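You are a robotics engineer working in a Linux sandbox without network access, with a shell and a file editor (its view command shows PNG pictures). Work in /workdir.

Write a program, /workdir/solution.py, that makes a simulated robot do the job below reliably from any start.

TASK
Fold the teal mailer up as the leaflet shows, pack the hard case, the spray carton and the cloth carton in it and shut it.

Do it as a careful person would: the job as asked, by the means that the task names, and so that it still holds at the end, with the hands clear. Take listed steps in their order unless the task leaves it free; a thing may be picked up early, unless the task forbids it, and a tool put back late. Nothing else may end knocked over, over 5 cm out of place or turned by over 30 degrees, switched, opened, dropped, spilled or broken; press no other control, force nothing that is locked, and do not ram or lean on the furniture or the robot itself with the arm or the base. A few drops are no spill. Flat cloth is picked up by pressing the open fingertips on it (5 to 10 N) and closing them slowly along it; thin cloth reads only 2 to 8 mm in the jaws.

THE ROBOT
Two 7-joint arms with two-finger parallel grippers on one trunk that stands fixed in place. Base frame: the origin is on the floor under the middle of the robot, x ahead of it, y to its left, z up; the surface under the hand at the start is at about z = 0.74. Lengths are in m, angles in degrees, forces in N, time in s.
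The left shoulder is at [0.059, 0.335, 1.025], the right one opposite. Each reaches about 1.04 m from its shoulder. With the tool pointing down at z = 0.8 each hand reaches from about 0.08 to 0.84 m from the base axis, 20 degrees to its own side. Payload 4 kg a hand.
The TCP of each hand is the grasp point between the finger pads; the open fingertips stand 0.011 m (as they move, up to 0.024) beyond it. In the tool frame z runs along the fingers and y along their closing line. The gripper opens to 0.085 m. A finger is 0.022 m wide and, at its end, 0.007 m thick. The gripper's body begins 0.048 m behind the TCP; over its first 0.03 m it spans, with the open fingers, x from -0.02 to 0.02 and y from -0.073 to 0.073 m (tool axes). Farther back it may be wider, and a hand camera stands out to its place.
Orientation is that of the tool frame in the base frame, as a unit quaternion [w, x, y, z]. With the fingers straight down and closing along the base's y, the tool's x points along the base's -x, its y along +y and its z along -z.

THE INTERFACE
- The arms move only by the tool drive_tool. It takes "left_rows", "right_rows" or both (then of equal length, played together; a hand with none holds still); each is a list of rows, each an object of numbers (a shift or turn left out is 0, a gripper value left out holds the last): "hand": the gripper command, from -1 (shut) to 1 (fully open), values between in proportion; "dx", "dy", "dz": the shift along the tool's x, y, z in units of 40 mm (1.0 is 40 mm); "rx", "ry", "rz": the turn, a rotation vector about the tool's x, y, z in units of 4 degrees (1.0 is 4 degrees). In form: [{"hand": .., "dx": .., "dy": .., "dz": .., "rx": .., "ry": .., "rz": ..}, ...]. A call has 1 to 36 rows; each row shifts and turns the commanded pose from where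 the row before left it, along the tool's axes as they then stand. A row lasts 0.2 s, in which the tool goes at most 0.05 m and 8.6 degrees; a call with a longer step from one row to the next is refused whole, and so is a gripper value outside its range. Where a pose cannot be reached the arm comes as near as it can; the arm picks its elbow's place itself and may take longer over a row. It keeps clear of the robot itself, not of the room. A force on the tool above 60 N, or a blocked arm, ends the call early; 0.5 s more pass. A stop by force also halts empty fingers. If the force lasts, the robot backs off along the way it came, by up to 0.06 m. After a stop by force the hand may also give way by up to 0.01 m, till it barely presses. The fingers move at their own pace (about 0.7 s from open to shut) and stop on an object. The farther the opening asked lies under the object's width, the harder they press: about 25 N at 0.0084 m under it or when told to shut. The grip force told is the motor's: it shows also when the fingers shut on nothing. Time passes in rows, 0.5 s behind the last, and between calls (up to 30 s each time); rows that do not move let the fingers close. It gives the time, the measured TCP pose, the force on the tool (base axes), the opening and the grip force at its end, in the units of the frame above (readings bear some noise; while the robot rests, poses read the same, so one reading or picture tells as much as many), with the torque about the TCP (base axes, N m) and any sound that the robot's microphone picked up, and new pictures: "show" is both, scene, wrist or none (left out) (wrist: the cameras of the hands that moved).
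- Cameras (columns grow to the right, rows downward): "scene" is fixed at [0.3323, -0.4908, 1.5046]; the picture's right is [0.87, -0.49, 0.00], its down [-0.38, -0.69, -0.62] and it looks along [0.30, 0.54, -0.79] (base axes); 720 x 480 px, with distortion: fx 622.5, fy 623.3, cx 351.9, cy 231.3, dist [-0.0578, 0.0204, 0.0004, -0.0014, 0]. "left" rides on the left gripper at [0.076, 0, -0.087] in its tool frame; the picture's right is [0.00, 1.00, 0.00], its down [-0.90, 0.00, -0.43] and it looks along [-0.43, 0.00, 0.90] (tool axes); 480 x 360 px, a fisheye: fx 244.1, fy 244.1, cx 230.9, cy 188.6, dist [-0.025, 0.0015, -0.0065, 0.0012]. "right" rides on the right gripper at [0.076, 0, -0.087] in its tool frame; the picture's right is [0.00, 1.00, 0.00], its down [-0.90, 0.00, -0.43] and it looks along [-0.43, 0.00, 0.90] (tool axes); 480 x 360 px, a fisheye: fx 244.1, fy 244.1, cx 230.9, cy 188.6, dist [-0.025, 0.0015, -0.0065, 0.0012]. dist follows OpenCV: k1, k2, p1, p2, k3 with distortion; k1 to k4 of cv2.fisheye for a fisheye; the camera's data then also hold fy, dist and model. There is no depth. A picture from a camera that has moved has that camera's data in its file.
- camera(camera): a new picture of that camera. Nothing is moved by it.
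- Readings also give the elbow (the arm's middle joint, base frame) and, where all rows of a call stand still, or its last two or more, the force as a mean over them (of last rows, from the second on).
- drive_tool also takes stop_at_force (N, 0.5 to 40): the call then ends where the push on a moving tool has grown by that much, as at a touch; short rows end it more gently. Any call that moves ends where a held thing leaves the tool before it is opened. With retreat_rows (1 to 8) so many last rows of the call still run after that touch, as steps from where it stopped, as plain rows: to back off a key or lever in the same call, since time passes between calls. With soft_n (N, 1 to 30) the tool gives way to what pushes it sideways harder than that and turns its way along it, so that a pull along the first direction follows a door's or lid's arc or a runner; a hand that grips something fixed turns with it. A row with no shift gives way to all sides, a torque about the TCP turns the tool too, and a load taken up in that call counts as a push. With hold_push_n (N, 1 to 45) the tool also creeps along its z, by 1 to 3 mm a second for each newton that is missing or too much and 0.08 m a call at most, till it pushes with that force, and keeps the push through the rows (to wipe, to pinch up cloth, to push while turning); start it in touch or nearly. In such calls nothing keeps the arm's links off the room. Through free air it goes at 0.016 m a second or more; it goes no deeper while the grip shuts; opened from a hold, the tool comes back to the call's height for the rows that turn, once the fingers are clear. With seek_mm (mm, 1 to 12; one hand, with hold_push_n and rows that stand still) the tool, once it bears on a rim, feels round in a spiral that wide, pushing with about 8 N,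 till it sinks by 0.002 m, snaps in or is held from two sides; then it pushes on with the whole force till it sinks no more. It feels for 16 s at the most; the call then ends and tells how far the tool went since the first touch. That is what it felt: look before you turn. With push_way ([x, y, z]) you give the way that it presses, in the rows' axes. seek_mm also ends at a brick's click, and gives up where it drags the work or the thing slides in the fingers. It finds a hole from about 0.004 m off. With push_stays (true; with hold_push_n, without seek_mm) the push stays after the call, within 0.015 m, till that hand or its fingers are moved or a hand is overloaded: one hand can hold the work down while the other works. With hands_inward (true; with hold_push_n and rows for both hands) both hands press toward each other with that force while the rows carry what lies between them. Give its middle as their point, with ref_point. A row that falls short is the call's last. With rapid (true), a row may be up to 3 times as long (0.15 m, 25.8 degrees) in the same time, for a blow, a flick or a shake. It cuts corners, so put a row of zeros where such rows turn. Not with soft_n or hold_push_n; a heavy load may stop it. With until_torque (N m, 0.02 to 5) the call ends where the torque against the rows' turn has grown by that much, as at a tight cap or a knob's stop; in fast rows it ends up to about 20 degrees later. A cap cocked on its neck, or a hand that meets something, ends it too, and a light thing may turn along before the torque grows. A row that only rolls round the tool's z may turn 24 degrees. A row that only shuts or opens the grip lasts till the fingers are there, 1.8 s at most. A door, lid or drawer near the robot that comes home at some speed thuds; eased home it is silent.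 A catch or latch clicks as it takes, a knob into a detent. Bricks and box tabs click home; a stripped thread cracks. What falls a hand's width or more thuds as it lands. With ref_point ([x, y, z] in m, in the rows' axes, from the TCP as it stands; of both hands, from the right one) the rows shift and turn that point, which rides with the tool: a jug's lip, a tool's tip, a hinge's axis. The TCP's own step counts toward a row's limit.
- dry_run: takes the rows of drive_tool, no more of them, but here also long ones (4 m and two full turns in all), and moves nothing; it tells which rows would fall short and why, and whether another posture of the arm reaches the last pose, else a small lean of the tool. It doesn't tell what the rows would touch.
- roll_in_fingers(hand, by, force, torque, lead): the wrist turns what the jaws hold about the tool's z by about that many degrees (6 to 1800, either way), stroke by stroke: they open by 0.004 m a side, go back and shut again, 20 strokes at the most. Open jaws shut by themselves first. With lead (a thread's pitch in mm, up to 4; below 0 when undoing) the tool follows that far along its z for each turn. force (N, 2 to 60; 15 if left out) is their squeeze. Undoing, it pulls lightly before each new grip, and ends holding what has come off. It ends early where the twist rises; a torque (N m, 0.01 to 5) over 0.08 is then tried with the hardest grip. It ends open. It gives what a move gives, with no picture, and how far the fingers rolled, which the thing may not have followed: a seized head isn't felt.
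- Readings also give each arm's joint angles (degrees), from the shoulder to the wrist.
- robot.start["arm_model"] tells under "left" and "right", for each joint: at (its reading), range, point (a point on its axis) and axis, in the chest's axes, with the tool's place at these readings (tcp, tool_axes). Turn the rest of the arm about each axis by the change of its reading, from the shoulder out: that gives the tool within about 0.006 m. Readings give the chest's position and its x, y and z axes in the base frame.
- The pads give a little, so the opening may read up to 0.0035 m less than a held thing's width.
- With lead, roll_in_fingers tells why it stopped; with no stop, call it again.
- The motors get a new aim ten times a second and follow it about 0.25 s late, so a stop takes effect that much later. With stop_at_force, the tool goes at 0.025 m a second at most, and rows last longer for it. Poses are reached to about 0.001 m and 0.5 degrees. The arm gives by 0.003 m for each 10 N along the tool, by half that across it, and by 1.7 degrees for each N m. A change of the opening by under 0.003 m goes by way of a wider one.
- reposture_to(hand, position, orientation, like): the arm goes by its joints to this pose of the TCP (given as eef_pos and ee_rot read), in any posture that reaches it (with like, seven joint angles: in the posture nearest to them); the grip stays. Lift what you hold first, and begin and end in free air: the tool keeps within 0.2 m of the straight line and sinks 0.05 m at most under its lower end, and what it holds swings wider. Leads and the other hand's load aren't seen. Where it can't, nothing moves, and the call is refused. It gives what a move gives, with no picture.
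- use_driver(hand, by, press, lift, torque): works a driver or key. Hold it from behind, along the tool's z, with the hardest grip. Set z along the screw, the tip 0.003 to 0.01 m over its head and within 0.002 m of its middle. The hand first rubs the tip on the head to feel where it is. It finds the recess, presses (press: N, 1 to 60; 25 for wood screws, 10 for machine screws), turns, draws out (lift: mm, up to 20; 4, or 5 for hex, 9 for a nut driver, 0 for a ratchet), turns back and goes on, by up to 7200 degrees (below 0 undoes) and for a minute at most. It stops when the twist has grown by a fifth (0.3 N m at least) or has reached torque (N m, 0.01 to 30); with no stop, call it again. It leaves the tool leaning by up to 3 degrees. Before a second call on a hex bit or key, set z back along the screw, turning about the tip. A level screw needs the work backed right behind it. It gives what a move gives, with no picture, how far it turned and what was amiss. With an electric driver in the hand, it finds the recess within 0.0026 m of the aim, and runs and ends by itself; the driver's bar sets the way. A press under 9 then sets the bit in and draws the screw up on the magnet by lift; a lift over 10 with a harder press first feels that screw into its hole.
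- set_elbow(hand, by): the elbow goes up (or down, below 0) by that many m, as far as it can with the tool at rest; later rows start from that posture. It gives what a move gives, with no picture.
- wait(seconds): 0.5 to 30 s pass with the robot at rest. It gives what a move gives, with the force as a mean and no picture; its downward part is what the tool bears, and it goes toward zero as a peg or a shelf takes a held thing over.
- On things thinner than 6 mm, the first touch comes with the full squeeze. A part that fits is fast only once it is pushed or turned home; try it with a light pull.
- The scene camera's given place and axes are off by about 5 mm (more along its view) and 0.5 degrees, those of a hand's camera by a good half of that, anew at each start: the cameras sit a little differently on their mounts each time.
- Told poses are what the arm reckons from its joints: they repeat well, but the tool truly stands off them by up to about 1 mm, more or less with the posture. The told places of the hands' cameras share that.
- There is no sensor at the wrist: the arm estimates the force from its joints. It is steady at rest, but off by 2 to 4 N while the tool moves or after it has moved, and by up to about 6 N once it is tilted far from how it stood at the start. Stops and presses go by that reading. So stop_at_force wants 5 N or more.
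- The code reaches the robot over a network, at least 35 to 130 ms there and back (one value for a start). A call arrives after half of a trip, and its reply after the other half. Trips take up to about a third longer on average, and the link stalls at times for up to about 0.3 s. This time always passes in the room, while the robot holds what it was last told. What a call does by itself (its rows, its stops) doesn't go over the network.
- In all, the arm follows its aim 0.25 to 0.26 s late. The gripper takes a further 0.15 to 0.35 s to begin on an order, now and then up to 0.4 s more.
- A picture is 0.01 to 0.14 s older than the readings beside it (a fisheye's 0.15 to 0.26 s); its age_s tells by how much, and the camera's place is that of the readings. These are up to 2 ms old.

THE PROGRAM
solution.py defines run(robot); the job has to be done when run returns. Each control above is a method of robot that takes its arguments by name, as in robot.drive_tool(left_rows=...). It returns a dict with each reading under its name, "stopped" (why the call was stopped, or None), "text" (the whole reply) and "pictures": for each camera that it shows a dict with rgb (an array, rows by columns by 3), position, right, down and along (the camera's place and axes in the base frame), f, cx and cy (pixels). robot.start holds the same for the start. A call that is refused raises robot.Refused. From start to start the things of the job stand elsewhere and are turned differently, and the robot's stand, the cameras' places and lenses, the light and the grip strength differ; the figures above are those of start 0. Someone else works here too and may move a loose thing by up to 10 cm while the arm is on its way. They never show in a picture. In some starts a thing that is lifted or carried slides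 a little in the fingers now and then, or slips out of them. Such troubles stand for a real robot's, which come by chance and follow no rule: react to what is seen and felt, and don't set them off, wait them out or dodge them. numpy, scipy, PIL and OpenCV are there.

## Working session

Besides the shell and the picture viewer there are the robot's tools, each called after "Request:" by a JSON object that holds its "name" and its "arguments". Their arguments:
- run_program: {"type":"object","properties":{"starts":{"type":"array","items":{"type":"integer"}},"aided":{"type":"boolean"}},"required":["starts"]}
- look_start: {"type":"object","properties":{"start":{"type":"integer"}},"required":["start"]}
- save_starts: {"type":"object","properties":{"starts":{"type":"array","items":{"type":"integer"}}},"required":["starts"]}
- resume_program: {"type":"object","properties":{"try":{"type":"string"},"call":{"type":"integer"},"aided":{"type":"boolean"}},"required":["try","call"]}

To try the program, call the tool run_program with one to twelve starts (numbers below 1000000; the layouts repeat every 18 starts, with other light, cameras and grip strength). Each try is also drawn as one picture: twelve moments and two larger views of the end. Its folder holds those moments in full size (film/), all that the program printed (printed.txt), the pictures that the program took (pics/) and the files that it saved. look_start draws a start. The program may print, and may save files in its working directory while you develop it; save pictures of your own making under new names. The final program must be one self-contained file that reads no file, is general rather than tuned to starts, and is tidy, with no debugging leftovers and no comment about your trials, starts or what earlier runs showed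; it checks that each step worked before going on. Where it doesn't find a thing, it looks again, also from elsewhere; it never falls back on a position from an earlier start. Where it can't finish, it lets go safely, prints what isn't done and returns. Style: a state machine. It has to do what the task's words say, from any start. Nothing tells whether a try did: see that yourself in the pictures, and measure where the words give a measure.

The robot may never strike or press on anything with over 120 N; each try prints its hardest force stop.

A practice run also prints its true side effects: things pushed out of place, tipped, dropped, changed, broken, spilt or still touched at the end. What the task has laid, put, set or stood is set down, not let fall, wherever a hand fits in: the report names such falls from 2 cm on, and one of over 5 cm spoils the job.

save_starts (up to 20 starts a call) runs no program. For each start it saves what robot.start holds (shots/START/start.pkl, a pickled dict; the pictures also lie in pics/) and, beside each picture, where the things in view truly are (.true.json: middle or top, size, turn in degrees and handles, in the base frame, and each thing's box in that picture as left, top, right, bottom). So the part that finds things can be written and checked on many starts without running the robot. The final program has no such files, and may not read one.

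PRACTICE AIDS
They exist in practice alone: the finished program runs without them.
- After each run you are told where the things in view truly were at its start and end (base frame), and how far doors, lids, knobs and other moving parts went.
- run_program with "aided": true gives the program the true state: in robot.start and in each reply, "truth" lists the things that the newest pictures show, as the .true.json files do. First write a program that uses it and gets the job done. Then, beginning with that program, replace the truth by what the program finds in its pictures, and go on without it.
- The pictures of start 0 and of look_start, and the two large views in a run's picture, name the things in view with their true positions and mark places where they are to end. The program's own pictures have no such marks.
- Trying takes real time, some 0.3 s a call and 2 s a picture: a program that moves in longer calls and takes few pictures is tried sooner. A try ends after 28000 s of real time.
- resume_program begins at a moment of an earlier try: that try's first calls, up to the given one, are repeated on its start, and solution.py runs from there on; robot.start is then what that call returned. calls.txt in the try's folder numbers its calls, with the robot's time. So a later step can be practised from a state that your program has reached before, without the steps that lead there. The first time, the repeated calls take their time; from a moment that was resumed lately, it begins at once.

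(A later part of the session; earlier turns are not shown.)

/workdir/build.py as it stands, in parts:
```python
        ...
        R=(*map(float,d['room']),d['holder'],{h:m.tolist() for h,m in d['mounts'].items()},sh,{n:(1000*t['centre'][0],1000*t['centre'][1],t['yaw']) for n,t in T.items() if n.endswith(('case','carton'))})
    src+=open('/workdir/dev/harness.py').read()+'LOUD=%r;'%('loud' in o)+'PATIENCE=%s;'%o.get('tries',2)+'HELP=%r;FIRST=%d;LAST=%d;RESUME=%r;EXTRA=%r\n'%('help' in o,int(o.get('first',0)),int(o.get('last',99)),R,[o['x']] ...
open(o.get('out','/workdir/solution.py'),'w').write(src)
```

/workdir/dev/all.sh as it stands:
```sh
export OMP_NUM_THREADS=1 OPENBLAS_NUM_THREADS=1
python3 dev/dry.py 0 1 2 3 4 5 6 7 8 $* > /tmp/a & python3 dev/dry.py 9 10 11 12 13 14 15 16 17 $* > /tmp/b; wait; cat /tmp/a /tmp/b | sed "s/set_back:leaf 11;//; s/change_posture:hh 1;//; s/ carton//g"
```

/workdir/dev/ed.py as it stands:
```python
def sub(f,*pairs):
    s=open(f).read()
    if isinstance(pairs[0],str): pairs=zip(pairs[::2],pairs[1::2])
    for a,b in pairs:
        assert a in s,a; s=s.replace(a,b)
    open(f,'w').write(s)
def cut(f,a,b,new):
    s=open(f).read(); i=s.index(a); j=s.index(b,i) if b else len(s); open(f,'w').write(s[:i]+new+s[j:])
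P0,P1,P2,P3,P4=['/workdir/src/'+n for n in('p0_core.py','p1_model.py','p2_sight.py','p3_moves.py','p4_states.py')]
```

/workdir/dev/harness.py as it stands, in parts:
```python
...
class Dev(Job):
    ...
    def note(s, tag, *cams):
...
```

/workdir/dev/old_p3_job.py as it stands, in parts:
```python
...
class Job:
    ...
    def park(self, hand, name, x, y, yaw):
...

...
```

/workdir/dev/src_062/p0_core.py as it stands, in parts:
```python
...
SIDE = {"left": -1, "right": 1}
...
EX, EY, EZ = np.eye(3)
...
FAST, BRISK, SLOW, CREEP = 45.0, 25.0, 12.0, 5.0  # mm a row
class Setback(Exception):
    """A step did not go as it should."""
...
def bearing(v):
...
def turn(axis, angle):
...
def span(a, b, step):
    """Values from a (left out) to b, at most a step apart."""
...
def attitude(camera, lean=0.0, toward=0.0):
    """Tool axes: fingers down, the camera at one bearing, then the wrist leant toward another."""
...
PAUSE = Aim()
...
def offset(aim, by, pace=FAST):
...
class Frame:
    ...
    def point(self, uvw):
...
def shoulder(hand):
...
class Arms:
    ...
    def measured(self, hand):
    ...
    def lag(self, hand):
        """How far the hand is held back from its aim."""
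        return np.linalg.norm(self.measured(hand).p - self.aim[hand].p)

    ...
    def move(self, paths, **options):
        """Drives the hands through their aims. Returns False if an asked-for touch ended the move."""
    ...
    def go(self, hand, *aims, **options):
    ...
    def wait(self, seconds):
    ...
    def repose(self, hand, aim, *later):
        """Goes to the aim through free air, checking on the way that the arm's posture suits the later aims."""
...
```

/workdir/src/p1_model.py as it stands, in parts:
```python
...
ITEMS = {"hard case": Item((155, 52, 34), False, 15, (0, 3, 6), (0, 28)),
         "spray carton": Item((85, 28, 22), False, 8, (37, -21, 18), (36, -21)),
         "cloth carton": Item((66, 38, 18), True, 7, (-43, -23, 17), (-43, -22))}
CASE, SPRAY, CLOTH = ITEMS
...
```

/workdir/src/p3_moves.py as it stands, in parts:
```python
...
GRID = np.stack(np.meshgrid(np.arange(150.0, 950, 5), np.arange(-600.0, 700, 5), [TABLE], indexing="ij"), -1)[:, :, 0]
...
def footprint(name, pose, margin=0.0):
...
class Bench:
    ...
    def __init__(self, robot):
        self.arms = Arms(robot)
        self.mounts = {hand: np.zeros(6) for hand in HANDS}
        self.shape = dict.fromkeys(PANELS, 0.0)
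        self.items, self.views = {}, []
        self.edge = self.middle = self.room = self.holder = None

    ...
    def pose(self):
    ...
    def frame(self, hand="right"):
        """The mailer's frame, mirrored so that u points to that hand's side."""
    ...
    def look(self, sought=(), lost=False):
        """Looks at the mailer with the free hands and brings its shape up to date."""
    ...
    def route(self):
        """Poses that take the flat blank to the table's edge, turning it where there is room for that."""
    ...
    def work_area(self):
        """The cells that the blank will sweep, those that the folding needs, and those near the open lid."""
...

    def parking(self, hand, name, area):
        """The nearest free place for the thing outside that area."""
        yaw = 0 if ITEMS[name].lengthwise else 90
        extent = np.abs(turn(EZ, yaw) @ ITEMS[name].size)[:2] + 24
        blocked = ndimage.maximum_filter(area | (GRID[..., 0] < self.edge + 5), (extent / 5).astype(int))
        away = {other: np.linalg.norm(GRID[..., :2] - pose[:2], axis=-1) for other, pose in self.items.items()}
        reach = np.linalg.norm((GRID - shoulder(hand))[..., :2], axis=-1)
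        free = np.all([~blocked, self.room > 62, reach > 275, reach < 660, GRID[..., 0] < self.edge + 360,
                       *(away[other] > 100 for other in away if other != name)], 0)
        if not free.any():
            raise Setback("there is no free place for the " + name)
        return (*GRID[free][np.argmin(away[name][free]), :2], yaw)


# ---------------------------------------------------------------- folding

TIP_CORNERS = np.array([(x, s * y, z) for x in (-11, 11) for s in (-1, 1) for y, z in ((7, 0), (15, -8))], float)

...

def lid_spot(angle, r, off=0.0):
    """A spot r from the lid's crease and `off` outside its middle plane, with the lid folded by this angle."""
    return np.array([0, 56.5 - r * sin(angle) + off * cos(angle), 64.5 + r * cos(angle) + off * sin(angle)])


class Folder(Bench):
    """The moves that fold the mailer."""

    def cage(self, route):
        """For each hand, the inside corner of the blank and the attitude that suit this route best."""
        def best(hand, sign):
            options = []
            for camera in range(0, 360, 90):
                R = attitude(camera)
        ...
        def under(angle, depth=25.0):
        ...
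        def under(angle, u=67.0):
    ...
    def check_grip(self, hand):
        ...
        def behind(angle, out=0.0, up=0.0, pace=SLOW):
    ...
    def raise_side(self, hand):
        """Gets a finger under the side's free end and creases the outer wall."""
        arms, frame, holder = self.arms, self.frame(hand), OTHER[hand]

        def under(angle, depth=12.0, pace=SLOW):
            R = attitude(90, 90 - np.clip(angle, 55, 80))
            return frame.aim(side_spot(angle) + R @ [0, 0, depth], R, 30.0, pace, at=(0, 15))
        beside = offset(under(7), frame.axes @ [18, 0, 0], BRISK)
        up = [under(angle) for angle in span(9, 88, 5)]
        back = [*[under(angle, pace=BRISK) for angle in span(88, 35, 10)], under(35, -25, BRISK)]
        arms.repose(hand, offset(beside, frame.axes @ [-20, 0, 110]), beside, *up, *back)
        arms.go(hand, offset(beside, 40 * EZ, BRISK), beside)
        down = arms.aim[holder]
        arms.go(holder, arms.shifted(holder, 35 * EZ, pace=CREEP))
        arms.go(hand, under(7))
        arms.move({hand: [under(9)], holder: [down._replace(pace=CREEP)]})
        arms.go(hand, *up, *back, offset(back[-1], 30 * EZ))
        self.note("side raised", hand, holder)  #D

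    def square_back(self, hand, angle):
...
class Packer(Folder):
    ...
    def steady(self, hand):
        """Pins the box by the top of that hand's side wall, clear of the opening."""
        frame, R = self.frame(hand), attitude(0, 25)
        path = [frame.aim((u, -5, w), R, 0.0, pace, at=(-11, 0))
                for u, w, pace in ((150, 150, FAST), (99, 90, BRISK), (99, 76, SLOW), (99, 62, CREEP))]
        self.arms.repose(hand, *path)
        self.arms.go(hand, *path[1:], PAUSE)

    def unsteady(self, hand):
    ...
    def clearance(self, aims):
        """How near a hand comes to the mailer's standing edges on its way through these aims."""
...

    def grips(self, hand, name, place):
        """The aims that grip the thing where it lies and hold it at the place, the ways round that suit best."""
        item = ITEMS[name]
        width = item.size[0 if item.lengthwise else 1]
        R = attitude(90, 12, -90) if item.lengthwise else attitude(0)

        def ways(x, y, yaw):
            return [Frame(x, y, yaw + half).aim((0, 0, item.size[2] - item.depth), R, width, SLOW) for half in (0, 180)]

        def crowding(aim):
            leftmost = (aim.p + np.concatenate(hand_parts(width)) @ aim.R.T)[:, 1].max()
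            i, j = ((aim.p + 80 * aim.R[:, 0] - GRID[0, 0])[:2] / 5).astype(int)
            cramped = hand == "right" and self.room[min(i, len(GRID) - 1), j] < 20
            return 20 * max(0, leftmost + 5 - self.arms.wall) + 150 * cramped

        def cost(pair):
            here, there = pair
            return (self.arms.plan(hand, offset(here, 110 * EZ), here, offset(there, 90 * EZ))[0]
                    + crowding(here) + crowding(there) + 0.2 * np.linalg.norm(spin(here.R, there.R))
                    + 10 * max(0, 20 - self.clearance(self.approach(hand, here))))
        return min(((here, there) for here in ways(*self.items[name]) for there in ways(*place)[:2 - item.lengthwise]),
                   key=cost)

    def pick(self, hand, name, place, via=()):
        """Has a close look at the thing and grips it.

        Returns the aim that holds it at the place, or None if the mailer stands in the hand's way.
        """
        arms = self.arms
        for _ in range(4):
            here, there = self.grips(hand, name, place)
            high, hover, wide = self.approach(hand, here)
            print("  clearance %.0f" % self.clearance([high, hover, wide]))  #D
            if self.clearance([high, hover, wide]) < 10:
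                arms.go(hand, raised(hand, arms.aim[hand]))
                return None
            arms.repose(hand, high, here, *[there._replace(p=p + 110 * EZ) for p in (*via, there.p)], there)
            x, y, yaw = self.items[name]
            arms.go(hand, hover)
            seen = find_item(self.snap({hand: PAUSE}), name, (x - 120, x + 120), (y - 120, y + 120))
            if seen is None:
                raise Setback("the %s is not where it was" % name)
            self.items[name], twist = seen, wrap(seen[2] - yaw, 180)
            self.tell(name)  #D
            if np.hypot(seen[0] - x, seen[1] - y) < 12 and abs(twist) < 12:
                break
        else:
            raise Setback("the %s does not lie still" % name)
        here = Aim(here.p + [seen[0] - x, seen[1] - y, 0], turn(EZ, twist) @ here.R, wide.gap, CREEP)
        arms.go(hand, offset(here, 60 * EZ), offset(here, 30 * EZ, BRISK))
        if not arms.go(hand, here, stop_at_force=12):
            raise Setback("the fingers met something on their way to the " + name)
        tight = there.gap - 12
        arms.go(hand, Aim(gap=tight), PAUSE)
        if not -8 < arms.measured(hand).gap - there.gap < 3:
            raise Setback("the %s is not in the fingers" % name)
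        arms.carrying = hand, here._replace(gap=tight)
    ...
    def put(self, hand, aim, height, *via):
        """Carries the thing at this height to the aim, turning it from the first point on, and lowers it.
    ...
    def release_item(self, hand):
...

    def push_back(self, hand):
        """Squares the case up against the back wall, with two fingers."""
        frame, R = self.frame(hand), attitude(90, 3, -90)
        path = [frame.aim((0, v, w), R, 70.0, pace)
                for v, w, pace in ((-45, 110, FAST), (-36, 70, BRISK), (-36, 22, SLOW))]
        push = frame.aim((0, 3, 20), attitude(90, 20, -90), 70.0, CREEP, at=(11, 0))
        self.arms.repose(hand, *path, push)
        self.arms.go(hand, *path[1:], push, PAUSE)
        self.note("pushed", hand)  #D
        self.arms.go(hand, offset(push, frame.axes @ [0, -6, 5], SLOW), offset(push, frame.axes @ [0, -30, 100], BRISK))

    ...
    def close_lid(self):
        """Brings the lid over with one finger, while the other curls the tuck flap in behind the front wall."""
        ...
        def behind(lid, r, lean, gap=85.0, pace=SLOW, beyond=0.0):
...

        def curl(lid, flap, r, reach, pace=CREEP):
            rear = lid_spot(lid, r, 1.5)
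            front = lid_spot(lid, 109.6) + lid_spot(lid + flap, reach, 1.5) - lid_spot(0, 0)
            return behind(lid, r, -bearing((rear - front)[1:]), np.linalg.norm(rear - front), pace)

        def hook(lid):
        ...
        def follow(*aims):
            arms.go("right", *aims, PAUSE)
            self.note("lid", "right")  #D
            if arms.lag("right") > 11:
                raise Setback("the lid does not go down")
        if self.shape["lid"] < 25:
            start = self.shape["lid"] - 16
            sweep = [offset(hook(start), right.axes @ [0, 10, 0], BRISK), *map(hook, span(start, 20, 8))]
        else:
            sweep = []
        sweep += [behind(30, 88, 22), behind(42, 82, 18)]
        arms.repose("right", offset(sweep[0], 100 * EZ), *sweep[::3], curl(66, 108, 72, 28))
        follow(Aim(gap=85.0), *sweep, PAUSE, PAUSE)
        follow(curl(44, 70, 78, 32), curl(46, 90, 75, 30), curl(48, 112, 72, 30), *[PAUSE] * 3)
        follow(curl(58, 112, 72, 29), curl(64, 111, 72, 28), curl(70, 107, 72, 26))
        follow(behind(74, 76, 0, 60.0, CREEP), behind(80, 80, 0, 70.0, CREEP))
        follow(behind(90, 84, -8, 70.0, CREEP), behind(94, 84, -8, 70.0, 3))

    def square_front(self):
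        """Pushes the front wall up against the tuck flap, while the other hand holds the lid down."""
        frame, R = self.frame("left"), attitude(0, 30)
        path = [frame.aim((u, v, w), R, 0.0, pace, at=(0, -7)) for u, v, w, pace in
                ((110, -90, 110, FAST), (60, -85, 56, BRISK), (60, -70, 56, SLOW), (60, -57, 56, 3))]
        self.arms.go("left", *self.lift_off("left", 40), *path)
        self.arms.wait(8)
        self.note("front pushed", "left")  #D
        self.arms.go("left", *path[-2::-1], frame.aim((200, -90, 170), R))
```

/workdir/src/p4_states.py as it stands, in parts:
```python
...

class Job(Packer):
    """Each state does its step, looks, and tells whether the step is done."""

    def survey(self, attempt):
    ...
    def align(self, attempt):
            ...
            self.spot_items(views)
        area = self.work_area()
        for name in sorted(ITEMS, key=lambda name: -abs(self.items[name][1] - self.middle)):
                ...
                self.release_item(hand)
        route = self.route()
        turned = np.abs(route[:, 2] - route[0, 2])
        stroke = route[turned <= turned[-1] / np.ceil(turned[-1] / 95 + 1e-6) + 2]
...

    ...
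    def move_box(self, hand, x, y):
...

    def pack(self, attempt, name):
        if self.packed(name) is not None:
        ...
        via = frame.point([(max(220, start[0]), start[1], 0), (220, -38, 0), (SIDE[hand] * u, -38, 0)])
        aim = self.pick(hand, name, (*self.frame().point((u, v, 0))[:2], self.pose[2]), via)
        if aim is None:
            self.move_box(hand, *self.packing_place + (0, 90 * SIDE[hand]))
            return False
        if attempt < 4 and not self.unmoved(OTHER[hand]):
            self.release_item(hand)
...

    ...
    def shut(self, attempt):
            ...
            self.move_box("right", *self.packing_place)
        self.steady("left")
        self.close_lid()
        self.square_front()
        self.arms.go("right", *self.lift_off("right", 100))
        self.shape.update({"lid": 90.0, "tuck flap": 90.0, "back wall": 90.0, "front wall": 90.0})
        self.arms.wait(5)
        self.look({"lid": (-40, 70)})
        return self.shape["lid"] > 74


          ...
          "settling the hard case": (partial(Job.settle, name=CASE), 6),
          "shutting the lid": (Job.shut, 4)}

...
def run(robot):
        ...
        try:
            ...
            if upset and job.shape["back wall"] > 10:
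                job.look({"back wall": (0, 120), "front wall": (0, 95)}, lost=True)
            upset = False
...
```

```bash
cd /workdir && cp -r src dev/src_064 && cat > /tmp/e.py <<'E'
import sys; sys.path.insert(0,'/workdir/dev')
from ed import *
# parking
cut(P3,'    def parking(self, hand, name, area):','\n\n# ---------------------------------------------------------------- folding','''    def parking(self, hand, name):
        """The nearest place for the thing outside the work area, with room for the fingers round it."""
        yaw = 0 if ITEMS[name].lengthwise else 90
        extent = np.abs(turn(EZ, yaw) @ ITEMS[name].size)[:2] + 24
        taken = np.any([self.area, GRID[..., 0] < self.edge + 5,
                        *(footprint(other, pose, 22) for other, pose in self.items.items() if other != name)], 0)
        reach = np.linalg.norm((GRID - shoulder(hand))[..., :2], axis=-1)
        free = GRID[~ndimage.maximum_filter(taken, (extent / 5).astype(int)) & (self.room > 62)
                    & (reach > 275) & (reach < 660) & (GRID[..., 0] < self.edge + 360)][:, :2]
        if not len(free):
            raise Setback("there is no free place for the " + name)
        return np.r_[free[np.argmin(np.linalg.norm(free - self.items[name][:2], axis=1))], yaw]

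    def neighbour(self, name, lengthwise):
        """The other thing, if any, that lies where the fingers would come down to grip this one that way."""
        length, width, _ = ITEMS[name].size
        fingers = footprint(name, self.items[name], (21, 14 - width / 2, 0) if lengthwise else (14 - length / 2, 21, 0))
        return next((other for other, pose in self.items.items()
                     if other != name and (footprint(other, pose) & fingers).any()), None)
''')
sub(P3,'self.edge = self.middle = self.room = self.holder = None','self.edge = self.middle = self.room = self.area = self.holder = None',
'''        arms.go(hand, under(7))
        arms.move({hand: [under(9)], holder: [down._replace(pace=CREEP)]})
''','''        arms.go(hand, under(7))
        self.check_grip(holder)
        arms.move({hand: [under(9)], holder: [down._replace(pace=CREEP)]})
        self.check_grip(holder)
''',
'''    def grips(self, hand, name, place):''','''    def grips(self, hand, name, place, lengthwise):''',
'''        width = item.size[0 if item.lengthwise else 1]
        R = attitude(90, 12, -90) if item.lengthwise else attitude(0)
''','''        width, R = (item.size[0], attitude(90, 12, -90)) if lengthwise else (item.size[1], attitude(0))
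''',
'''ways(*place)[:2 - item.lengthwise]),
                   key=cost)''','''ways(*place)[:2 - lengthwise]),
                   key=cost)''',
'''    def pick(self, hand, name, place, via=()):''','''    def pick(self, hand, name, place, lengthwise, via=()):''',
'''or None if the mailer stands in the hand's way.''','''or None if the mailer or another thing is in the hand's way.''',
'''self.grips(hand, name, place)''','''self.grips(hand, name, place, lengthwise)''',
'''            if self.clearance([high, hover, wide]) < 10:''','''            if self.clearance([high, hover, wide]) < 10 or self.neighbour(name, lengthwise):''',
'''turn(EZ, twist) @ here.R, wide.gap, CREEP)''','''turn(EZ, twist) @ here.R, here.gap + 15, CREEP)''',
'''    def push_back(self, hand):''','''    def park(self, name):
        """Sets the thing aside."""
        hand = "left" if self.items[name][1] > self.middle else "right"
        place = self.parking(hand, name)
        aim = self.pick(hand, name, place, ITEMS[name].lengthwise and not self.neighbour(name, True))
        if aim is None or self.put(hand, aim, 45) > 8:
            raise Setback("the %s cannot be set aside" % name)
        self.release_item(hand)
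        self.items[name] = place

    def push_back(self, hand):''',
# lid
'''def lid_spot(angle, r, off=0.0):''','''def lid_spot(angle, r, off=0.0):''',
'''class Folder(Bench):''','''def flap_spot(lid, angle, r, off=0.0):
    """The like on the tuck flap."""
    return lid_spot(lid, 109.6) + lid_spot(lid + angle, r, off) - lid_spot(0, 0)


class Folder(Bench):''',
'''            rear = lid_spot(lid, r, 1.5)
            front = lid_spot(lid, 109.6) + lid_spot(lid + flap, reach, 1.5) - lid_spot(0, 0)
            return behind(lid, r, -bearing((rear - front)[1:]), np.linalg.norm(rear - front), pace)
''','''            across = lid_spot(lid, r, 1.5) - flap_spot(lid, flap, reach, 1.5)
            return behind(lid, r, -bearing(across[1:]), round(np.linalg.norm(across)), CREEP)
''','def curl(lid, flap, r, reach, pace=CREEP):','def curl(lid, flap=116, r=72, reach=29):',
'arms.lag("right") > 11','arms.lag("right") > 6',
'behind(30, 88, 22), behind(42, 82, 18)]','behind(30, 88, 24), behind(42, 82, 28)]',
'*sweep[::3], curl(66, 108, 72, 28))','*sweep[::3], curl(69))',
'''curl(48, 112, 72, 30), *[PAUSE] * 3)
        follow(curl(58, 112, 72, 29), curl(64, 111, 72, 28), curl(70, 107, 72, 26))
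''','''curl(48), *[PAUSE] * 3)
        # The opening stays as it is: a small change goes by way of a wider one, and would let the flap spring out.
        follow(*map(curl, span(48, 69, 7)))
''',
'''    def square_front(self):''','''    def reopen_lid(self):
        """Pushes a half-shut lid back by its tuck flap's edge, which also folds that flap again."""
        right = self.frame("right")

        def at_edge(lid, flap, lean):
            R = turn(EX, -lean) @ attitude(0, 14)
            return right.aim(flap_spot(lid, flap, 56.3) + 15 * EX + 24 * R[:, 2], R, pace=SLOW, at=(0, -15.5))
        sweep = [at_edge(*step) for step in np.linspace((self.shape["lid"], self.shape["tuck flap"], 0),
                                                        (-25, 105, 30), 10)]
        before = offset(sweep[0], right.axes @ [0, -20, 0], BRISK)
        self.arms.repose("right", offset(before, 90 * EZ), *sweep[::3])
        self.arms.go("right", before, *sweep)
        self.note("reopened", "right", "scene")  #D
        self.arms.wait(3)
        self.arms.go("right", *sweep[:1:-1], offset(sweep[2], right.axes @ [0, -20, 0], SLOW),
                     offset(sweep[2], right.axes @ [0, -20, 110]))
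        self.shape["lid"] = 10.0

    def square_front(self):''')
cut(P4,'        area = self.work_area()','        route = self.route()\n        turned','''        self.area = self.work_area()
        for name in sorted(ITEMS, key=lambda name: -abs(self.items[name][1] - self.middle)):
            if (footprint(name, self.items[name]) & self.area).any():
                self.park(name)
''')
sub(P4,'''        aim = self.pick(hand, name, (*self.frame().point((u, v, 0))[:2], self.pose[2]), via)
        if aim is None:
            self.move_box(hand, *self.packing_place + (0, 90 * SIDE[hand]))
            return False
''','''        aim = self.pick(hand, name, (*self.frame().point((u, v, 0))[:2], self.pose[2]), ITEMS[name].lengthwise, via)
        if aim is None:
            self.make_way(hand, name)
            return False
''',
'''    def pack(self, attempt, name):''','''    def make_way(self, hand, name):
        """Moves what keeps that hand from gripping the thing: another thing or the box."""
        other = self.neighbour(name, ITEMS[name].lengthwise)
        if other:
            self.park(other)
            self.look()
        else:
            self.move_box(hand, *self.packing_place + (0, 90 * SIDE[hand]))

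    def pack(self, attempt, name):''',
'''        self.steady("left")
        self.close_lid()''','''        self.steady("left")
        if 25 <= self.shape["lid"] < 140 - self.shape["tuck flap"]:
            self.reopen_lid()
        self.close_lid()''',
'''        self.look({"lid": (-40, 70)})
''','''        self.look(LID_FOLDS)
''',
'''job.look({"back wall": (0, 120), "front wall": (0, 95)}, lost=True)''','''job.look(LID_FOLDS if job.shape["tuck flap"] > 30 else WALL_FOLDS, lost=True)''',
'''class Job(Packer):''','''# Where these folds may be when a step has gone wrong.
WALL_FOLDS = {"back wall": (0, 120), "front wall": (0, 95)}
LID_FOLDS = {"lid": (-40, 70), "tuck flap": (20, 100)}


class Job(Packer):''')
E
python3 /tmp/e.py && python3 build.py help && sh dev/all.sh p
```

```text
0 300 0 t950 park hard case [525. 395.  90.] ; park cloth [ 440. -320.    0.] ; park spray [ 340. -345.   90.] ; 
1 250 0 t909 park cloth [ 415. -320.    0.] ; park spray [ 335. -345.   90.] ; 
2 300 0 t892 park spray [ 365. -345.   90.] ; park cloth [ 645. -215.    0.] ;    clearance 27 ;
3 350 50 t899 park cloth [ 440. -270.    0.] ; park spray [ 665. -180.   90.] ; 
4 300 0 t897 park spray [ 645. -245.   90.] ; 
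5 400 0 t858 park cloth [ 645. -230.    0.] ; park spray [ 445. -345.   90.] ;
6 400 0 t846 park spray [ 460. -345.   90.] ;
7 300 0 t894 park spray [ 365. -345.   90.] ; park cloth [ 660. -200.    0.] ;    clearance 22 ;
8 300 0 t932 park spray [ 365. -345.   90.] ; park cloth [ 645. -235.    0.] ; 
9 350 100 t905 park cloth [ 485. -260.    0.] ; park spray [ 405. -245.   90.] ;  pick:wall 11; snap:wall 11;
10 250 0 t906 park spray [ 385. -345.   90.] ; park cloth [ 340. -435.    0.] ; 
11 350 50 t859 park spray [ 445. -295.   90.] ;    clearance 27 ;
12 400 0 t846 park cloth [ 465. -360.    0.] ;
13 300 0 t920 park spray [ 380. -345.   90.] ; park hard case [475. 370.  90.] ; park cloth [ 645. -215.    0.] ;    clearance 27 ;
14 350 50 t884 park spray [ 420. -295.   90.] ; park cloth [ 665. -180.    0.] ; 
15 400 0 t851 park spray [ 445. -345.   90.] ;
16 300 0 t958 park hard case [570. 395.  90.] ; park spray [ 385. -345.   90.] ; park cloth [ 645. -235.    0.] ; 
17 350 50 t935 park cloth [ 440. -270.    0.] ; park hard case [480. 420.  90.] ; park spray [ 440. -365.   90.] ; 
```

```bash
cd /workdir && cat > /tmp/e.py <<'E'
import sys; sys.path.insert(0,'/workdir/dev')
from ed import *
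sub(P3,'''        """Sets the thing aside."""
''','''        """Sets the thing aside. The cloth carton, which can be gripped either way, goes first if it is too near."""
        if self.neighbour(name, False) == CLOTH:
            self.park(CLOTH)
''')
E
python3 /tmp/e.py; python3 build.py help first=19 resume=runs/064_start32/look32.pkz tries=3 loud 'x=j.look(LID_FOLDS)'; cat dev/pv.py dev/evi.py; ls runs/064_start47/pics | head -30; ls runs/064_start47
```

```text
"""views from a run's saved pictures: pv(run, '374_right')"""
import sys,json,pickle; sys.path[:0]=['/workdir','/workdir/dev']
from solution import *
CAM=np.array([[0,1,0],[-0.9004,0,-0.435],[-0.435,0,0.9004]])
def pv(run,name,gap=85.0,mount=np.zeros(6)):
    p=json.load(open(f'{run}/pics/{name}.json')); p['rgb']=cv2.imread(f'{run}/pics/{name}.png')[...,::-1]; h=name.split('_')[1]
    R=np.array([p[k] for k in ('right','down','along')]).T@CAM
    return View(h,p,{h:Aim(1000*np.array(p['position'])-R@[76,0,-87],R,gap)},mount)
from lk import *
for f in [f for a in sys.argv[1:] for f in sorted(glob.glob(a+'/look*.pkz'))]:
    d=pickle.loads(zlib.decompress(open(f,'rb').read()))
    if 'item' not in d or d['item'] not in d['fresh']: continue
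    d=load(f); n=d['item']; t=d['truth'][n]; box=len(d['views'])>1; x,y=1000*np.array(t['centre'][:2]); X,Y=d['prior']['x'],d['prior']['y']
    p=find_item(d['views'],n,(X-45,X+46),(Y-78,Y+79),True) if box else find_item(d['views'],n,(x-120,x+120),(y-120,y+120))
    e=np.array([p[0]-x,p[1]-y,wrap(p[2]-t['yaw'],180)]) if p is not None else np.full(3,99)
    if find_item.score<.62 or abs(e).max()>3.5: print(f[5:],n,box,'%.2f'%find_item.score,e.round(1))
000_left.json
000_left.png
000_right.json
000_right.png
000_scene.json
000_scene.png
004_left.json
004_left.png
004_right.json
004_right.png
005_left.json
005_left.png
005_right.json
005_right.png
010_left.json
010_left.png
010_right.json
010_right.png
011_left.json
011_left.png
011_right.json
011_right.png
012_left.json
012_left.png
012_right.json
012_right.png
017_left.json
017_left.png
023_left.json
023_left.png
calls.pkl
calls.txt
film
film.png
log.txt
look01.pkz
look02.pkz
look03.pkz
look04.pkz
look05.pkz
look06.pkz
look07.pkz
look08.pkz
look09.pkz
look10.pkz
look11.pkz
look12.pkz
look13.pkz
look14.pkz
look15.pkz
look16.pkz
look17.pkz
look18.pkz
look19.pkz
look20.pkz
look21.pkz
look22.pkz
look23.pkz
look24.pkz
look25.pkz
look26.pkz
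look27.pkz
look28.pkz
look29.pkz
look30.pkz
look31.pkz
look32.pkz
look33.pkz
look34.pkz
pics
printed.txt
solution.py
```

Request:
{"name": "resume_program", "arguments": {"try": "064_start32", "call": 303, "aided": true}}

```text
start 32: the program ran to its end; ended at 1025 s after 57 calls; force stops 0; side effects: mo box lid is still touched; mo box flap is still touched; mo box left side is still touched; mo box left roll is still touched; picture: runs/066_start32/film.png
truly, at the start (base frame, m): teal mailer middle [0.525, 0.166, 0.741], turned -78.0 degrees; hard case middle [0.482, 0.447, 0.757], turned 176.0 degrees; teal mailer inside top [0.529, 0.167, 0.743], turned -78.0 degrees; spray carton middle [0.42, -0.156, 0.751], turned -73.0 degrees; cloth carton middle [0.614, -0.135, 0.749], turned -151.0 degrees; teal mailer left wall top middle [0.49, 0.332, 0.741], turned to 0.0 degrees (shut 90.0, open 0.0); teal mailer left inner wall middle [0.483, 0.366, 0.741], turned to 0.0 degrees (shut 90.0, open 0.0); teal mailer left outer wall middle [0.497, 0.298, 0.741], turned to -0.0 degrees (shut 90.0, open 0.0); teal mailer left back ear middle [0.584, 0.306, 0.741], turned to 0.0 degrees (shut 90.0, open 0.0); teal mailer right front ear middle [0.465, 0.026, 0.741], turned to -0.0 degrees (shut 90.0, open 0.0); teal mailer right inner wall middle [0.566, -0.034, 0.741], turned to 0.0 degrees (shut 90.0, open 0.0); teal mailer right wall top middle [0.559, -0.001, 0.741], turned to 0.0 degrees (shut 90.0, open 0.0); teal mailer right outer wall middle [0.552, 0.034, 0.741], turned to -0.0 degrees (shut 90.0, open 0.0); teal mailer left front ear middle [0.415, 0.271, 0.741], turned to -0.0 degrees (shut 90.0, open 0.0); teal mailer left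 lid wing middle [0.673, 0.314, 0.741], turned to 0.0 degrees (shut 90.0, open 0.0); teal mailer back wall middle [0.611, 0.184, 0.741], turned to -0.0 degrees (shut 90.0, open 0.0)
truly, at the end (base frame, m): teal mailer middle [0.486, -0.004, 0.741], turned -86.0 degrees; hard case middle [0.513, -0.002, 0.76], turned 94.0 degrees; spray carton middle [0.465, -0.043, 0.754], turned -86.0 degrees; cloth carton middle [0.454, 0.039, 0.752], turned 94.0 degrees; teal mailer tuck flap middle [0.439, -0.007, 0.832], turned to 105.4 degrees (shut 90.0, open 0.0); teal mailer left wall top middle [0.479, 0.096, 0.804], turned to 90.6 degrees (shut 90.0, open 0.0); teal mailer left lid wing middle [0.475, 0.086, 0.812], turned to 94.2 degrees (shut 90.0, open 0.0); teal mailer left outer wall middle [0.479, 0.099, 0.773], turned to 89.6 degrees (shut 90.0, open 0.0); teal mailer lid middle [0.493, -0.004, 0.832], turned to 58.9 degrees (shut 90.0, open 0.0); teal mailer front wall middle [0.43, -0.008, 0.773], turned to 90.8 degrees (shut 90.0, open 0.0); teal mailer right lid wing middle [0.488, -0.095, 0.812], turned to 92.9 degrees (shut 90.0, open 0.0); teal mailer right wall top middle [0.493, -0.104, 0.805], turned to 89.0 degrees (shut 90.0, open 0.0); teal mailer back wall middle [0.542, 0.0, 0.773], turned to 91.1 degrees (shut 90.0, open 0.0); teal mailer right inner wall middle [0.492, -0.1, 0.774], turned to 90.4 degrees (shut 90.0, open 0.0); teal mailer right outer wall middle [0.493, -0.107, 0.773], turned to 89.6 degrees (shut 90.0, open 0.0); worn wheel middle [0.628, -0.295, 0.754], turned -50.0 degrees
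truly, parts that move: teal mailer left wall top turns from 90 (shut) to 0 (open) degrees: 0 at the start, 0 to 90.8 on the way, 90.6 at the end; teal mailer left inner wall turns from 90 (shut) to 0 (open) degrees: 0 at the start, 0 to 88.7 on the way, 88.7 at the end; teal mailer left outer wall turns from 90 (shut) to 0 (open) degrees: -0 at the start, -0 to 90.4 on the way, 89.6 at the end; teal mailer left back ear turns from 90 (shut) to 0 (open) degrees: 0 at the start, 0 to 90 on the way, 89.6 at the end; teal mailer right front ear turns from 90 (shut) to 0 (open) degrees: -0 at the start, -0 to -0 on the way, -0 at the end; teal mailer right inner wall turns from 90 (shut) to 0 (open) degrees: 0 at the start, 0 to 90.4 on the way, 90.4 at the end; teal mailer right wall top turns from 90 (shut) to 0 (open) degrees: 0 at the start, 0 to 89 on the way, 89 at the end; teal mailer right outer wall turns from 90 (shut) to 0 (open) degrees: -0 at the start, -0 to 89.6 on the way, 89.6 at the end
look1 t904 q0.71 RLW93 LLW94 RWT89 LWT91 TF47 LFE90 ROW90 LOW90 LIW89 L54 LBE90 x464 y-3 yaw-91 | err 
== t904 shutting the lid
  reopened L e[1,0,5] g0.0 TF106 L-14 FW91 BW84
  lid L e[0,1,5] g0.0 TF61 L42 BW90
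  lid L e[1,1,5] g0.0 TF100 L49 BW91 x469
  lid L e[1,1,5] g0.0 R e[-1,1,11] g42.8 TF102 L59 RIW90
Trouble while shutting the lid: the lid does not go down
  trouble L e[1,1,5] g0.0 R e[-1,1,11] g42.8 
look2 t961 q0.74 TF62 L21 x471 | err 
== t961 shutting the lid
  lid L e[0,1,5] g0.0 L39
  lid L e[1,1,5] g0.0 TF101 L49 x477 yaw-88
  lid L e[1,1,5] g0.0 R e[-1,2,11] g43.2 L59
Trouble while shutting the lid: the lid does not go down
  trouble L e[1,1,5] g0.0 R e[-1,2,11] g43.2 
look3 t1002 q0.76 TF62 L24 x482 | err y+1.3
== t1002 shutting the lid
  lid L e[0,1,4] g0.0 L40
  lid L e[1,2,5] g0.0 R e[0,-2,1] g40.1 TF102 L49 x486 yaw-86
  lid L e[1,2,5] g0.0 R e[-2,2,11] g42.5 TF105 L59
Trouble while shutting the lid: the lid does not go down
  trouble L e[1,2,5] g0.0 R e[-2,2,11] g42.5 
Not done: shutting the lid
```

```bash
cd /workdir && cat > /tmp/e.py <<'E'
import sys; sys.path.insert(0,'/workdir/dev')
from ed import *
sub(P3,'behind(30, 88, 24), behind(42, 82, 28)]','behind(30, 82, 24), behind(42, 66, 28)]',
'''        follow(curl(44, 70, 78, 32), curl(46, 90, 75, 30), curl(48), *[PAUSE] * 3)
''','''        for pinch in curl(44, 70, 67, 32), curl(46, 90, 69, 30), curl(48):
            # The hand is in place before the fingers close, or it would shove the box back.
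            follow(pinch._replace(gap=None), pinch, PAUSE)
''','(99, 62, CREEP)','(99, 58, CREEP)')
E
python3 /tmp/e.py; python3 build.py help first=19 resume=runs/064_start32/look32.pkz tries=2 loud 'x=j.look(LID_FOLDS)'
```

```text
(no output)
```

Request:
{"name": "resume_program", "arguments": {"try": "064_start32", "call": 303, "aided": true}}

```text
start 32: the program ran to its end; ended at 1028 s after 58 calls; force stops 0; side effects: none; picture: runs/067_start32/film.png
truly, at the start (base frame, m): teal mailer middle [0.525, 0.166, 0.741], turned -78.0 degrees; hard case middle [0.482, 0.447, 0.757], turned 176.0 degrees; teal mailer inside top [0.529, 0.167, 0.743], turned -78.0 degrees; spray carton middle [0.42, -0.156, 0.751], turned -73.0 degrees; cloth carton middle [0.614, -0.135, 0.749], turned -151.0 degrees; teal mailer left wall top middle [0.49, 0.332, 0.741], turned to 0.0 degrees (shut 90.0, open 0.0); teal mailer left inner wall middle [0.483, 0.366, 0.741], turned to 0.0 degrees (shut 90.0, open 0.0); teal mailer left outer wall middle [0.497, 0.298, 0.741], turned to -0.0 degrees (shut 90.0, open 0.0); teal mailer left back ear middle [0.584, 0.306, 0.741], turned to 0.0 degrees (shut 90.0, open 0.0); teal mailer right front ear middle [0.465, 0.026, 0.741], turned to -0.0 degrees (shut 90.0, open 0.0); teal mailer right inner wall middle [0.566, -0.034, 0.741], turned to 0.0 degrees (shut 90.0, open 0.0); teal mailer right wall top middle [0.559, -0.001, 0.741], turned to 0.0 degrees (shut 90.0, open 0.0); teal mailer right outer wall middle [0.552, 0.034, 0.741], turned to -0.0 degrees (shut 90.0, open 0.0); teal mailer left front ear middle [0.415, 0.271, 0.741], turned to -0.0 degrees (shut 90.0, open 0.0); teal mailer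 left lid wing middle [0.673, 0.314, 0.741], turned to 0.0 degrees (shut 90.0, open 0.0); teal mailer back wall middle [0.611, 0.184, 0.741], turned to -0.0 degrees (shut 90.0, open 0.0)
truly, at the end (base frame, m): teal mailer right wall top middle [0.475, -0.105, 0.805], turned to 88.9 degrees (shut 90.0, open 0.0); teal mailer left wall top middle [0.482, 0.095, 0.804], turned to 90.7 degrees (shut 90.0, open 0.0); teal mailer right lid wing middle [0.476, -0.096, 0.779], turned to 92.8 degrees (shut 90.0, open 0.0); teal mailer right outer wall middle [0.475, -0.109, 0.773], turned to 89.6 degrees (shut 90.0, open 0.0); teal mailer right inner wall middle [0.475, -0.101, 0.774], turned to 90.4 degrees (shut 90.0, open 0.0); teal mailer left outer wall middle [0.482, 0.098, 0.773], turned to 89.6 degrees (shut 90.0, open 0.0); teal mailer left lid wing middle [0.482, 0.085, 0.779], turned to 94.2 degrees (shut 90.0, open 0.0); teal mailer left inner wall middle [0.482, 0.091, 0.773], turned to 88.7 degrees (shut 90.0, open 0.0); teal mailer lid middle [0.479, -0.005, 0.802], turned to 91.2 degrees (shut 90.0, open 0.0); hand nut middle [0.573, -0.44, 0.878], turned -90.0 degrees; clamp flange middle [0.573, -0.44, 0.859], turned -90.0 degrees; teal mailer front wall middle [0.42, -0.003, 0.773], turned to 86.1 degrees (shut 90.0, open 0.0); teal mailer tuck flap middle [0.424, -0.003, 0.772], turned to 88.3 degrees (shut 90.0, open 0.0); new wheel middle [0.573, -0.44, 0.84], turned -90.0 degrees; teal mailer back wall middle [0.534, -0.007, 0.773], turned to 91.2 degrees (shut 90.0, open 0.0); polishing wheel middle [0.573, -0.44, 0.812], turned -90.0 degrees
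truly, parts that move: teal mailer left wall top turns from 90 (shut) to 0 (open) degrees: 0 at the start, 0 to 90.7 on the way, 90.7 at the end; teal mailer left inner wall turns from 90 (shut) to 0 (open) degrees: 0 at the start, 0 to 88.7 on the way, 88.7 at the end; teal mailer left outer wall turns from 90 (shut) to 0 (open) degrees: -0 at the start, -0 to 90.4 on the way, 89.6 at the end; teal mailer left back ear turns from 90 (shut) to 0 (open) degrees: 0 at the start, 0 to 90 on the way, 89.7 at the end; teal mailer right front ear turns from 90 (shut) to 0 (open) degrees: -0 at the start, -0 to 89.5 on the way, 89.5 at the end; teal mailer right inner wall turns from 90 (shut) to 0 (open) degrees: 0 at the start, 0 to 90.4 on the way, 90.4 at the end; teal mailer right wall top turns from 90 (shut) to 0 (open) degrees: 0 at the start, 0 to 89 on the way, 88.9 at the end; teal mailer right outer wall turns from 90 (shut) to 0 (open) degrees: -0 at the start, -0 to 89.6 on the way, 89.6 at the end
look1 t904 q0.70 RLW93 LLW94 RWT89 LWT91 TF47 ROW90 LOW90 L54 FW91 BW91 x464 y-3 yaw-91 | err 
== t904 shutting the lid
  reopened L e[1,0,9] g0.0 TF107 LIW89 L-14 BW84 RBE90 LBE90
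  lid L e[1,1,8] g0.0 TF61 L40 BW90
  lid L e[1,1,8] g0.0 R e[0,2,1] g61.5 TF74
  lid L e[1,1,8] g0.0 TF91 L43
  lid L e[1,1,9] g0.0 R e[0,1,0] g41.1 TF106 L47 x469
  lid L e[1,1,9] g0.0 R e[-1,4,9] g43.5 L59
Trouble while shutting the lid: the lid does not go down
  trouble L e[1,1,9] g0.0 R e[-1,4,9] g43.5 RIW90
look2 t965 q0.75 TF62 L21 FW90 x473 yaw-89 | err 
== t965 shutting the lid
  lid L e[0,1,8] g0.0 L40
  lid L e[0,1,8] g0.0 TF71 L42
  lid L e[0,1,8] g0.0 TF90 L44
  lid L e[0,1,8] g0.0 R e[0,0,0] g40.1 TF113
  lid L e[0,1,8] g0.0 L66 RFE90
  lid L e[0,1,8] g0.0 TF97 LFE90 L78 FW84
  lid L e[0,1,8] g0.0 TF88 L91
  front pushed FW86 x478 y-5 yaw-92
look3 t1028 q0.67  | err L-10
The mailer is folded, packed and shut.
```

```bash
cd /workdir && grep -n "lag(" src/*.py; cat > /tmp/e.py <<'E'
import sys; sys.path.insert(0,'/workdir/dev')
from ed import *
sub(P0,'''        """How far the hand is held back from its aim."""
        return np.linalg.norm(self.measured(hand).p - self.aim[hand].p)''','''        """How far the hand is held up over its aim."""
        return self.measured(hand).p[2] - self.aim[hand].p[2]''')
sub(P3,'def curl(lid, flap=116,','def curl(lid, flap=123,','arms.lag("right") > 6','arms.lag("right") > 5',
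'''                     offset(sweep[2], right.axes @ [0, -20, 110]))
        self.shape["lid"] = 10.0
''','''                     offset(sweep[2], right.axes @ [0, -20, 110]))
''')
sub(P4,'''            self.reopen_lid()
''','''            self.reopen_lid()
            self.unsteady("left")
            self.look(LID_FOLDS)
            return False
''','(Job.shut, 4)','(Job.shut, 7)')
E
python3 /tmp/e.py; cat > /tmp/x.py <<'E'
j.look();j.shape['x']-=4
E
python3 build.py help first=19 resume=runs/064_start32/look31.pkz tries=2 loud "x=$(cat /tmp/x.py)"
```

```text
src/p0_core.py:214:    def lag(self, hand):
src/p3_moves.py:640:            if arms.lag("right") > 6:
```

Request:
{"name": "resume_program", "arguments": {"try": "064_start32", "call": 283, "aided": true}}

```text
start 32: the program ran to its end; ended at 910 s after 32 calls; force stops 0; side effects: none; picture: runs/068_start32/film.png
truly, at the start (base frame, m): teal mailer middle [0.525, 0.166, 0.741], turned -78.0 degrees; hard case middle [0.482, 0.447, 0.757], turned 176.0 degrees; teal mailer inside top [0.529, 0.167, 0.743], turned -78.0 degrees; spray carton middle [0.42, -0.156, 0.751], turned -73.0 degrees; cloth carton middle [0.614, -0.135, 0.749], turned -151.0 degrees; teal mailer left wall top middle [0.49, 0.332, 0.741], turned to 0.0 degrees (shut 90.0, open 0.0); teal mailer left inner wall middle [0.483, 0.366, 0.741], turned to 0.0 degrees (shut 90.0, open 0.0); teal mailer left outer wall middle [0.497, 0.298, 0.741], turned to -0.0 degrees (shut 90.0, open 0.0); teal mailer left back ear middle [0.584, 0.306, 0.741], turned to 0.0 degrees (shut 90.0, open 0.0); teal mailer right front ear middle [0.465, 0.026, 0.741], turned to -0.0 degrees (shut 90.0, open 0.0);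 teal mailer right inner wall middle [0.566, -0.034, 0.741], turned to 0.0 degrees (shut 90.0, open 0.0); teal mailer right wall top middle [0.559, -0.001, 0.741], turned to 0.0 degrees (shut 90.0, open 0.0); teal mailer right outer wall middle [0.552, 0.034, 0.741], turned to -0.0 degrees (shut 90.0, open 0.0); teal mailer left front ear middle [0.415, 0.271, 0.741], turned to -0.0 degrees (shut 90.0, open 0.0); teal mailer left lid wing middle [0.673, 0.314, 0.741], turned to 0.0 degrees (shut 90.0, open 0.0); teal mailer back wall middle [0.611, 0.184, 0.741], turned to -0.0 degrees (shut 90.0, open 0.0)
truly, at the end (base frame, m): teal mailer right wall top middle [0.46, -0.104, 0.805], turned to 89.0 degrees (shut 90.0, open 0.0); teal mailer left wall top middle [0.465, 0.096, 0.804], turned to 90.7 degrees (shut 90.0, open 0.0); teal mailer right front ear middle [0.425, -0.103, 0.774], turned to 89.6 degrees (shut 90.0, open 0.0); teal mailer left front ear middle [0.431, 0.097, 0.774], turned to 89.5 degrees (shut 90.0, open 0.0); teal mailer right lid wing middle [0.461, -0.095, 0.779], turned to 92.9 degrees (shut 90.0, open 0.0); teal mailer right outer wall middle [0.46, -0.107, 0.773], turned to 89.6 degrees (shut 90.0, open 0.0); teal mailer right inner wall middle [0.46, -0.1, 0.774], turned to 90.4 degrees (shut 90.0, open 0.0); teal mailer left outer wall middle [0.465, 0.1, 0.773], turned to 89.6 degrees (shut 90.0, open 0.0); teal mailer left lid wing middle [0.466, 0.086, 0.779], turned to 94.2 degrees (shut 90.0, open 0.0); teal mailer left inner wall middle [0.465, 0.093, 0.773], turned to 88.6 degrees (shut 90.0, open 0.0); teal mailer lid middle [0.463, -0.004, 0.802], turned to 91.2 degrees (shut 90.0, open 0.0); hand nut middle [0.573, -0.44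, 0.878], turned -90.0 degrees; teal mailer front wall middle [0.403, -0.002, 0.773], turned to 84.4 degrees (shut 90.0, open 0.0); teal mailer tuck flap middle [0.409, -0.002, 0.772], turned to 88.3 degrees (shut 90.0, open 0.0); clamp flange middle [0.573, -0.44, 0.859], turned -90.0 degrees; teal mailer back wall middle [0.518, -0.005, 0.773], turned to 91.2 degrees (shut 90.0, open 0.0)
truly, parts that move: teal mailer left wall top turns from 90 (shut) to 0 (open) degrees: 0 at the start, 0 to 90.8 on the way, 90.7 at the end; teal mailer left inner wall turns from 90 (shut) to 0 (open) degrees: 0 at the start, 0 to 88.6 on the way, 88.6 at the end; teal mailer left outer wall turns from 90 (shut) to 0 (open) degrees: -0 at the start, -0 to 90.4 on the way, 89.6 at the end; teal mailer left back ear turns from 90 (shut) to 0 (open) degrees: 0 at the start, 0 to 90 on the way, 89.5 at the end; teal mailer right front ear turns from 90 (shut) to 0 (open) degrees: -0 at the start, -0 to 89.6 on the way, 89.6 at the end; teal mailer right inner wall turns from 90 (shut) to 0 (open) degrees: 0 at the start, 0 to 90.4 on the way, 90.4 at the end; teal mailer right wall top turns from 90 (shut) to 0 (open) degrees: 0 at the start, 0 to 89 on the way, 89 at the end; teal mailer right outer wall turns from 90 (shut) to 0 (open) degrees: -0 at the start, -0 to 89.6 on the way, 89.6 at the end
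look1 t844 q0.66 LLW94 RLW93 LWT91 RWT89 LFE90 RFE90 LOW90 ROW90 LIW89 RIW90 TF65 x458 y-2 yaw-90 | err 
== t844 shutting the lid
  lid L e[1,0,9] g0.0 L40 LBE90 FW89
  lid L e[1,0,8] g0.0 R e[0,0,0] g64.9 L42
  lid L e[1,1,8] g0.0 R e[0,0,0] g54.1 TF84 L44
  lid L e[1,1,8] g0.0 R e[-1,2,0] g29.6 TF128 L48
  lid L e[1,1,9] g0.0 TF111 L68 x460
  lid L e[1,1,9] g0.0 TF97 FW84 L79
  lid L e[1,1,9] g0.0 TF88 L91
  front pushed x463 y-4
look2 t910 q0.63  | err 
The mailer is folded, packed and shut.
```

```bash
cd /workdir && cat > /tmp/x.py <<'E'
j.look(LID_FOLDS)
def cl(c=j.close_lid,j=j):
    j.shape['x']+=4; c(); j.shape['x']-=4
j.close_lid=cl
E
python3 build.py help first=19 resume=runs/064_start32/look32.pkz tries=4 loud "x=$(cat /tmp/x.py)"
```

```text
(no output)
```

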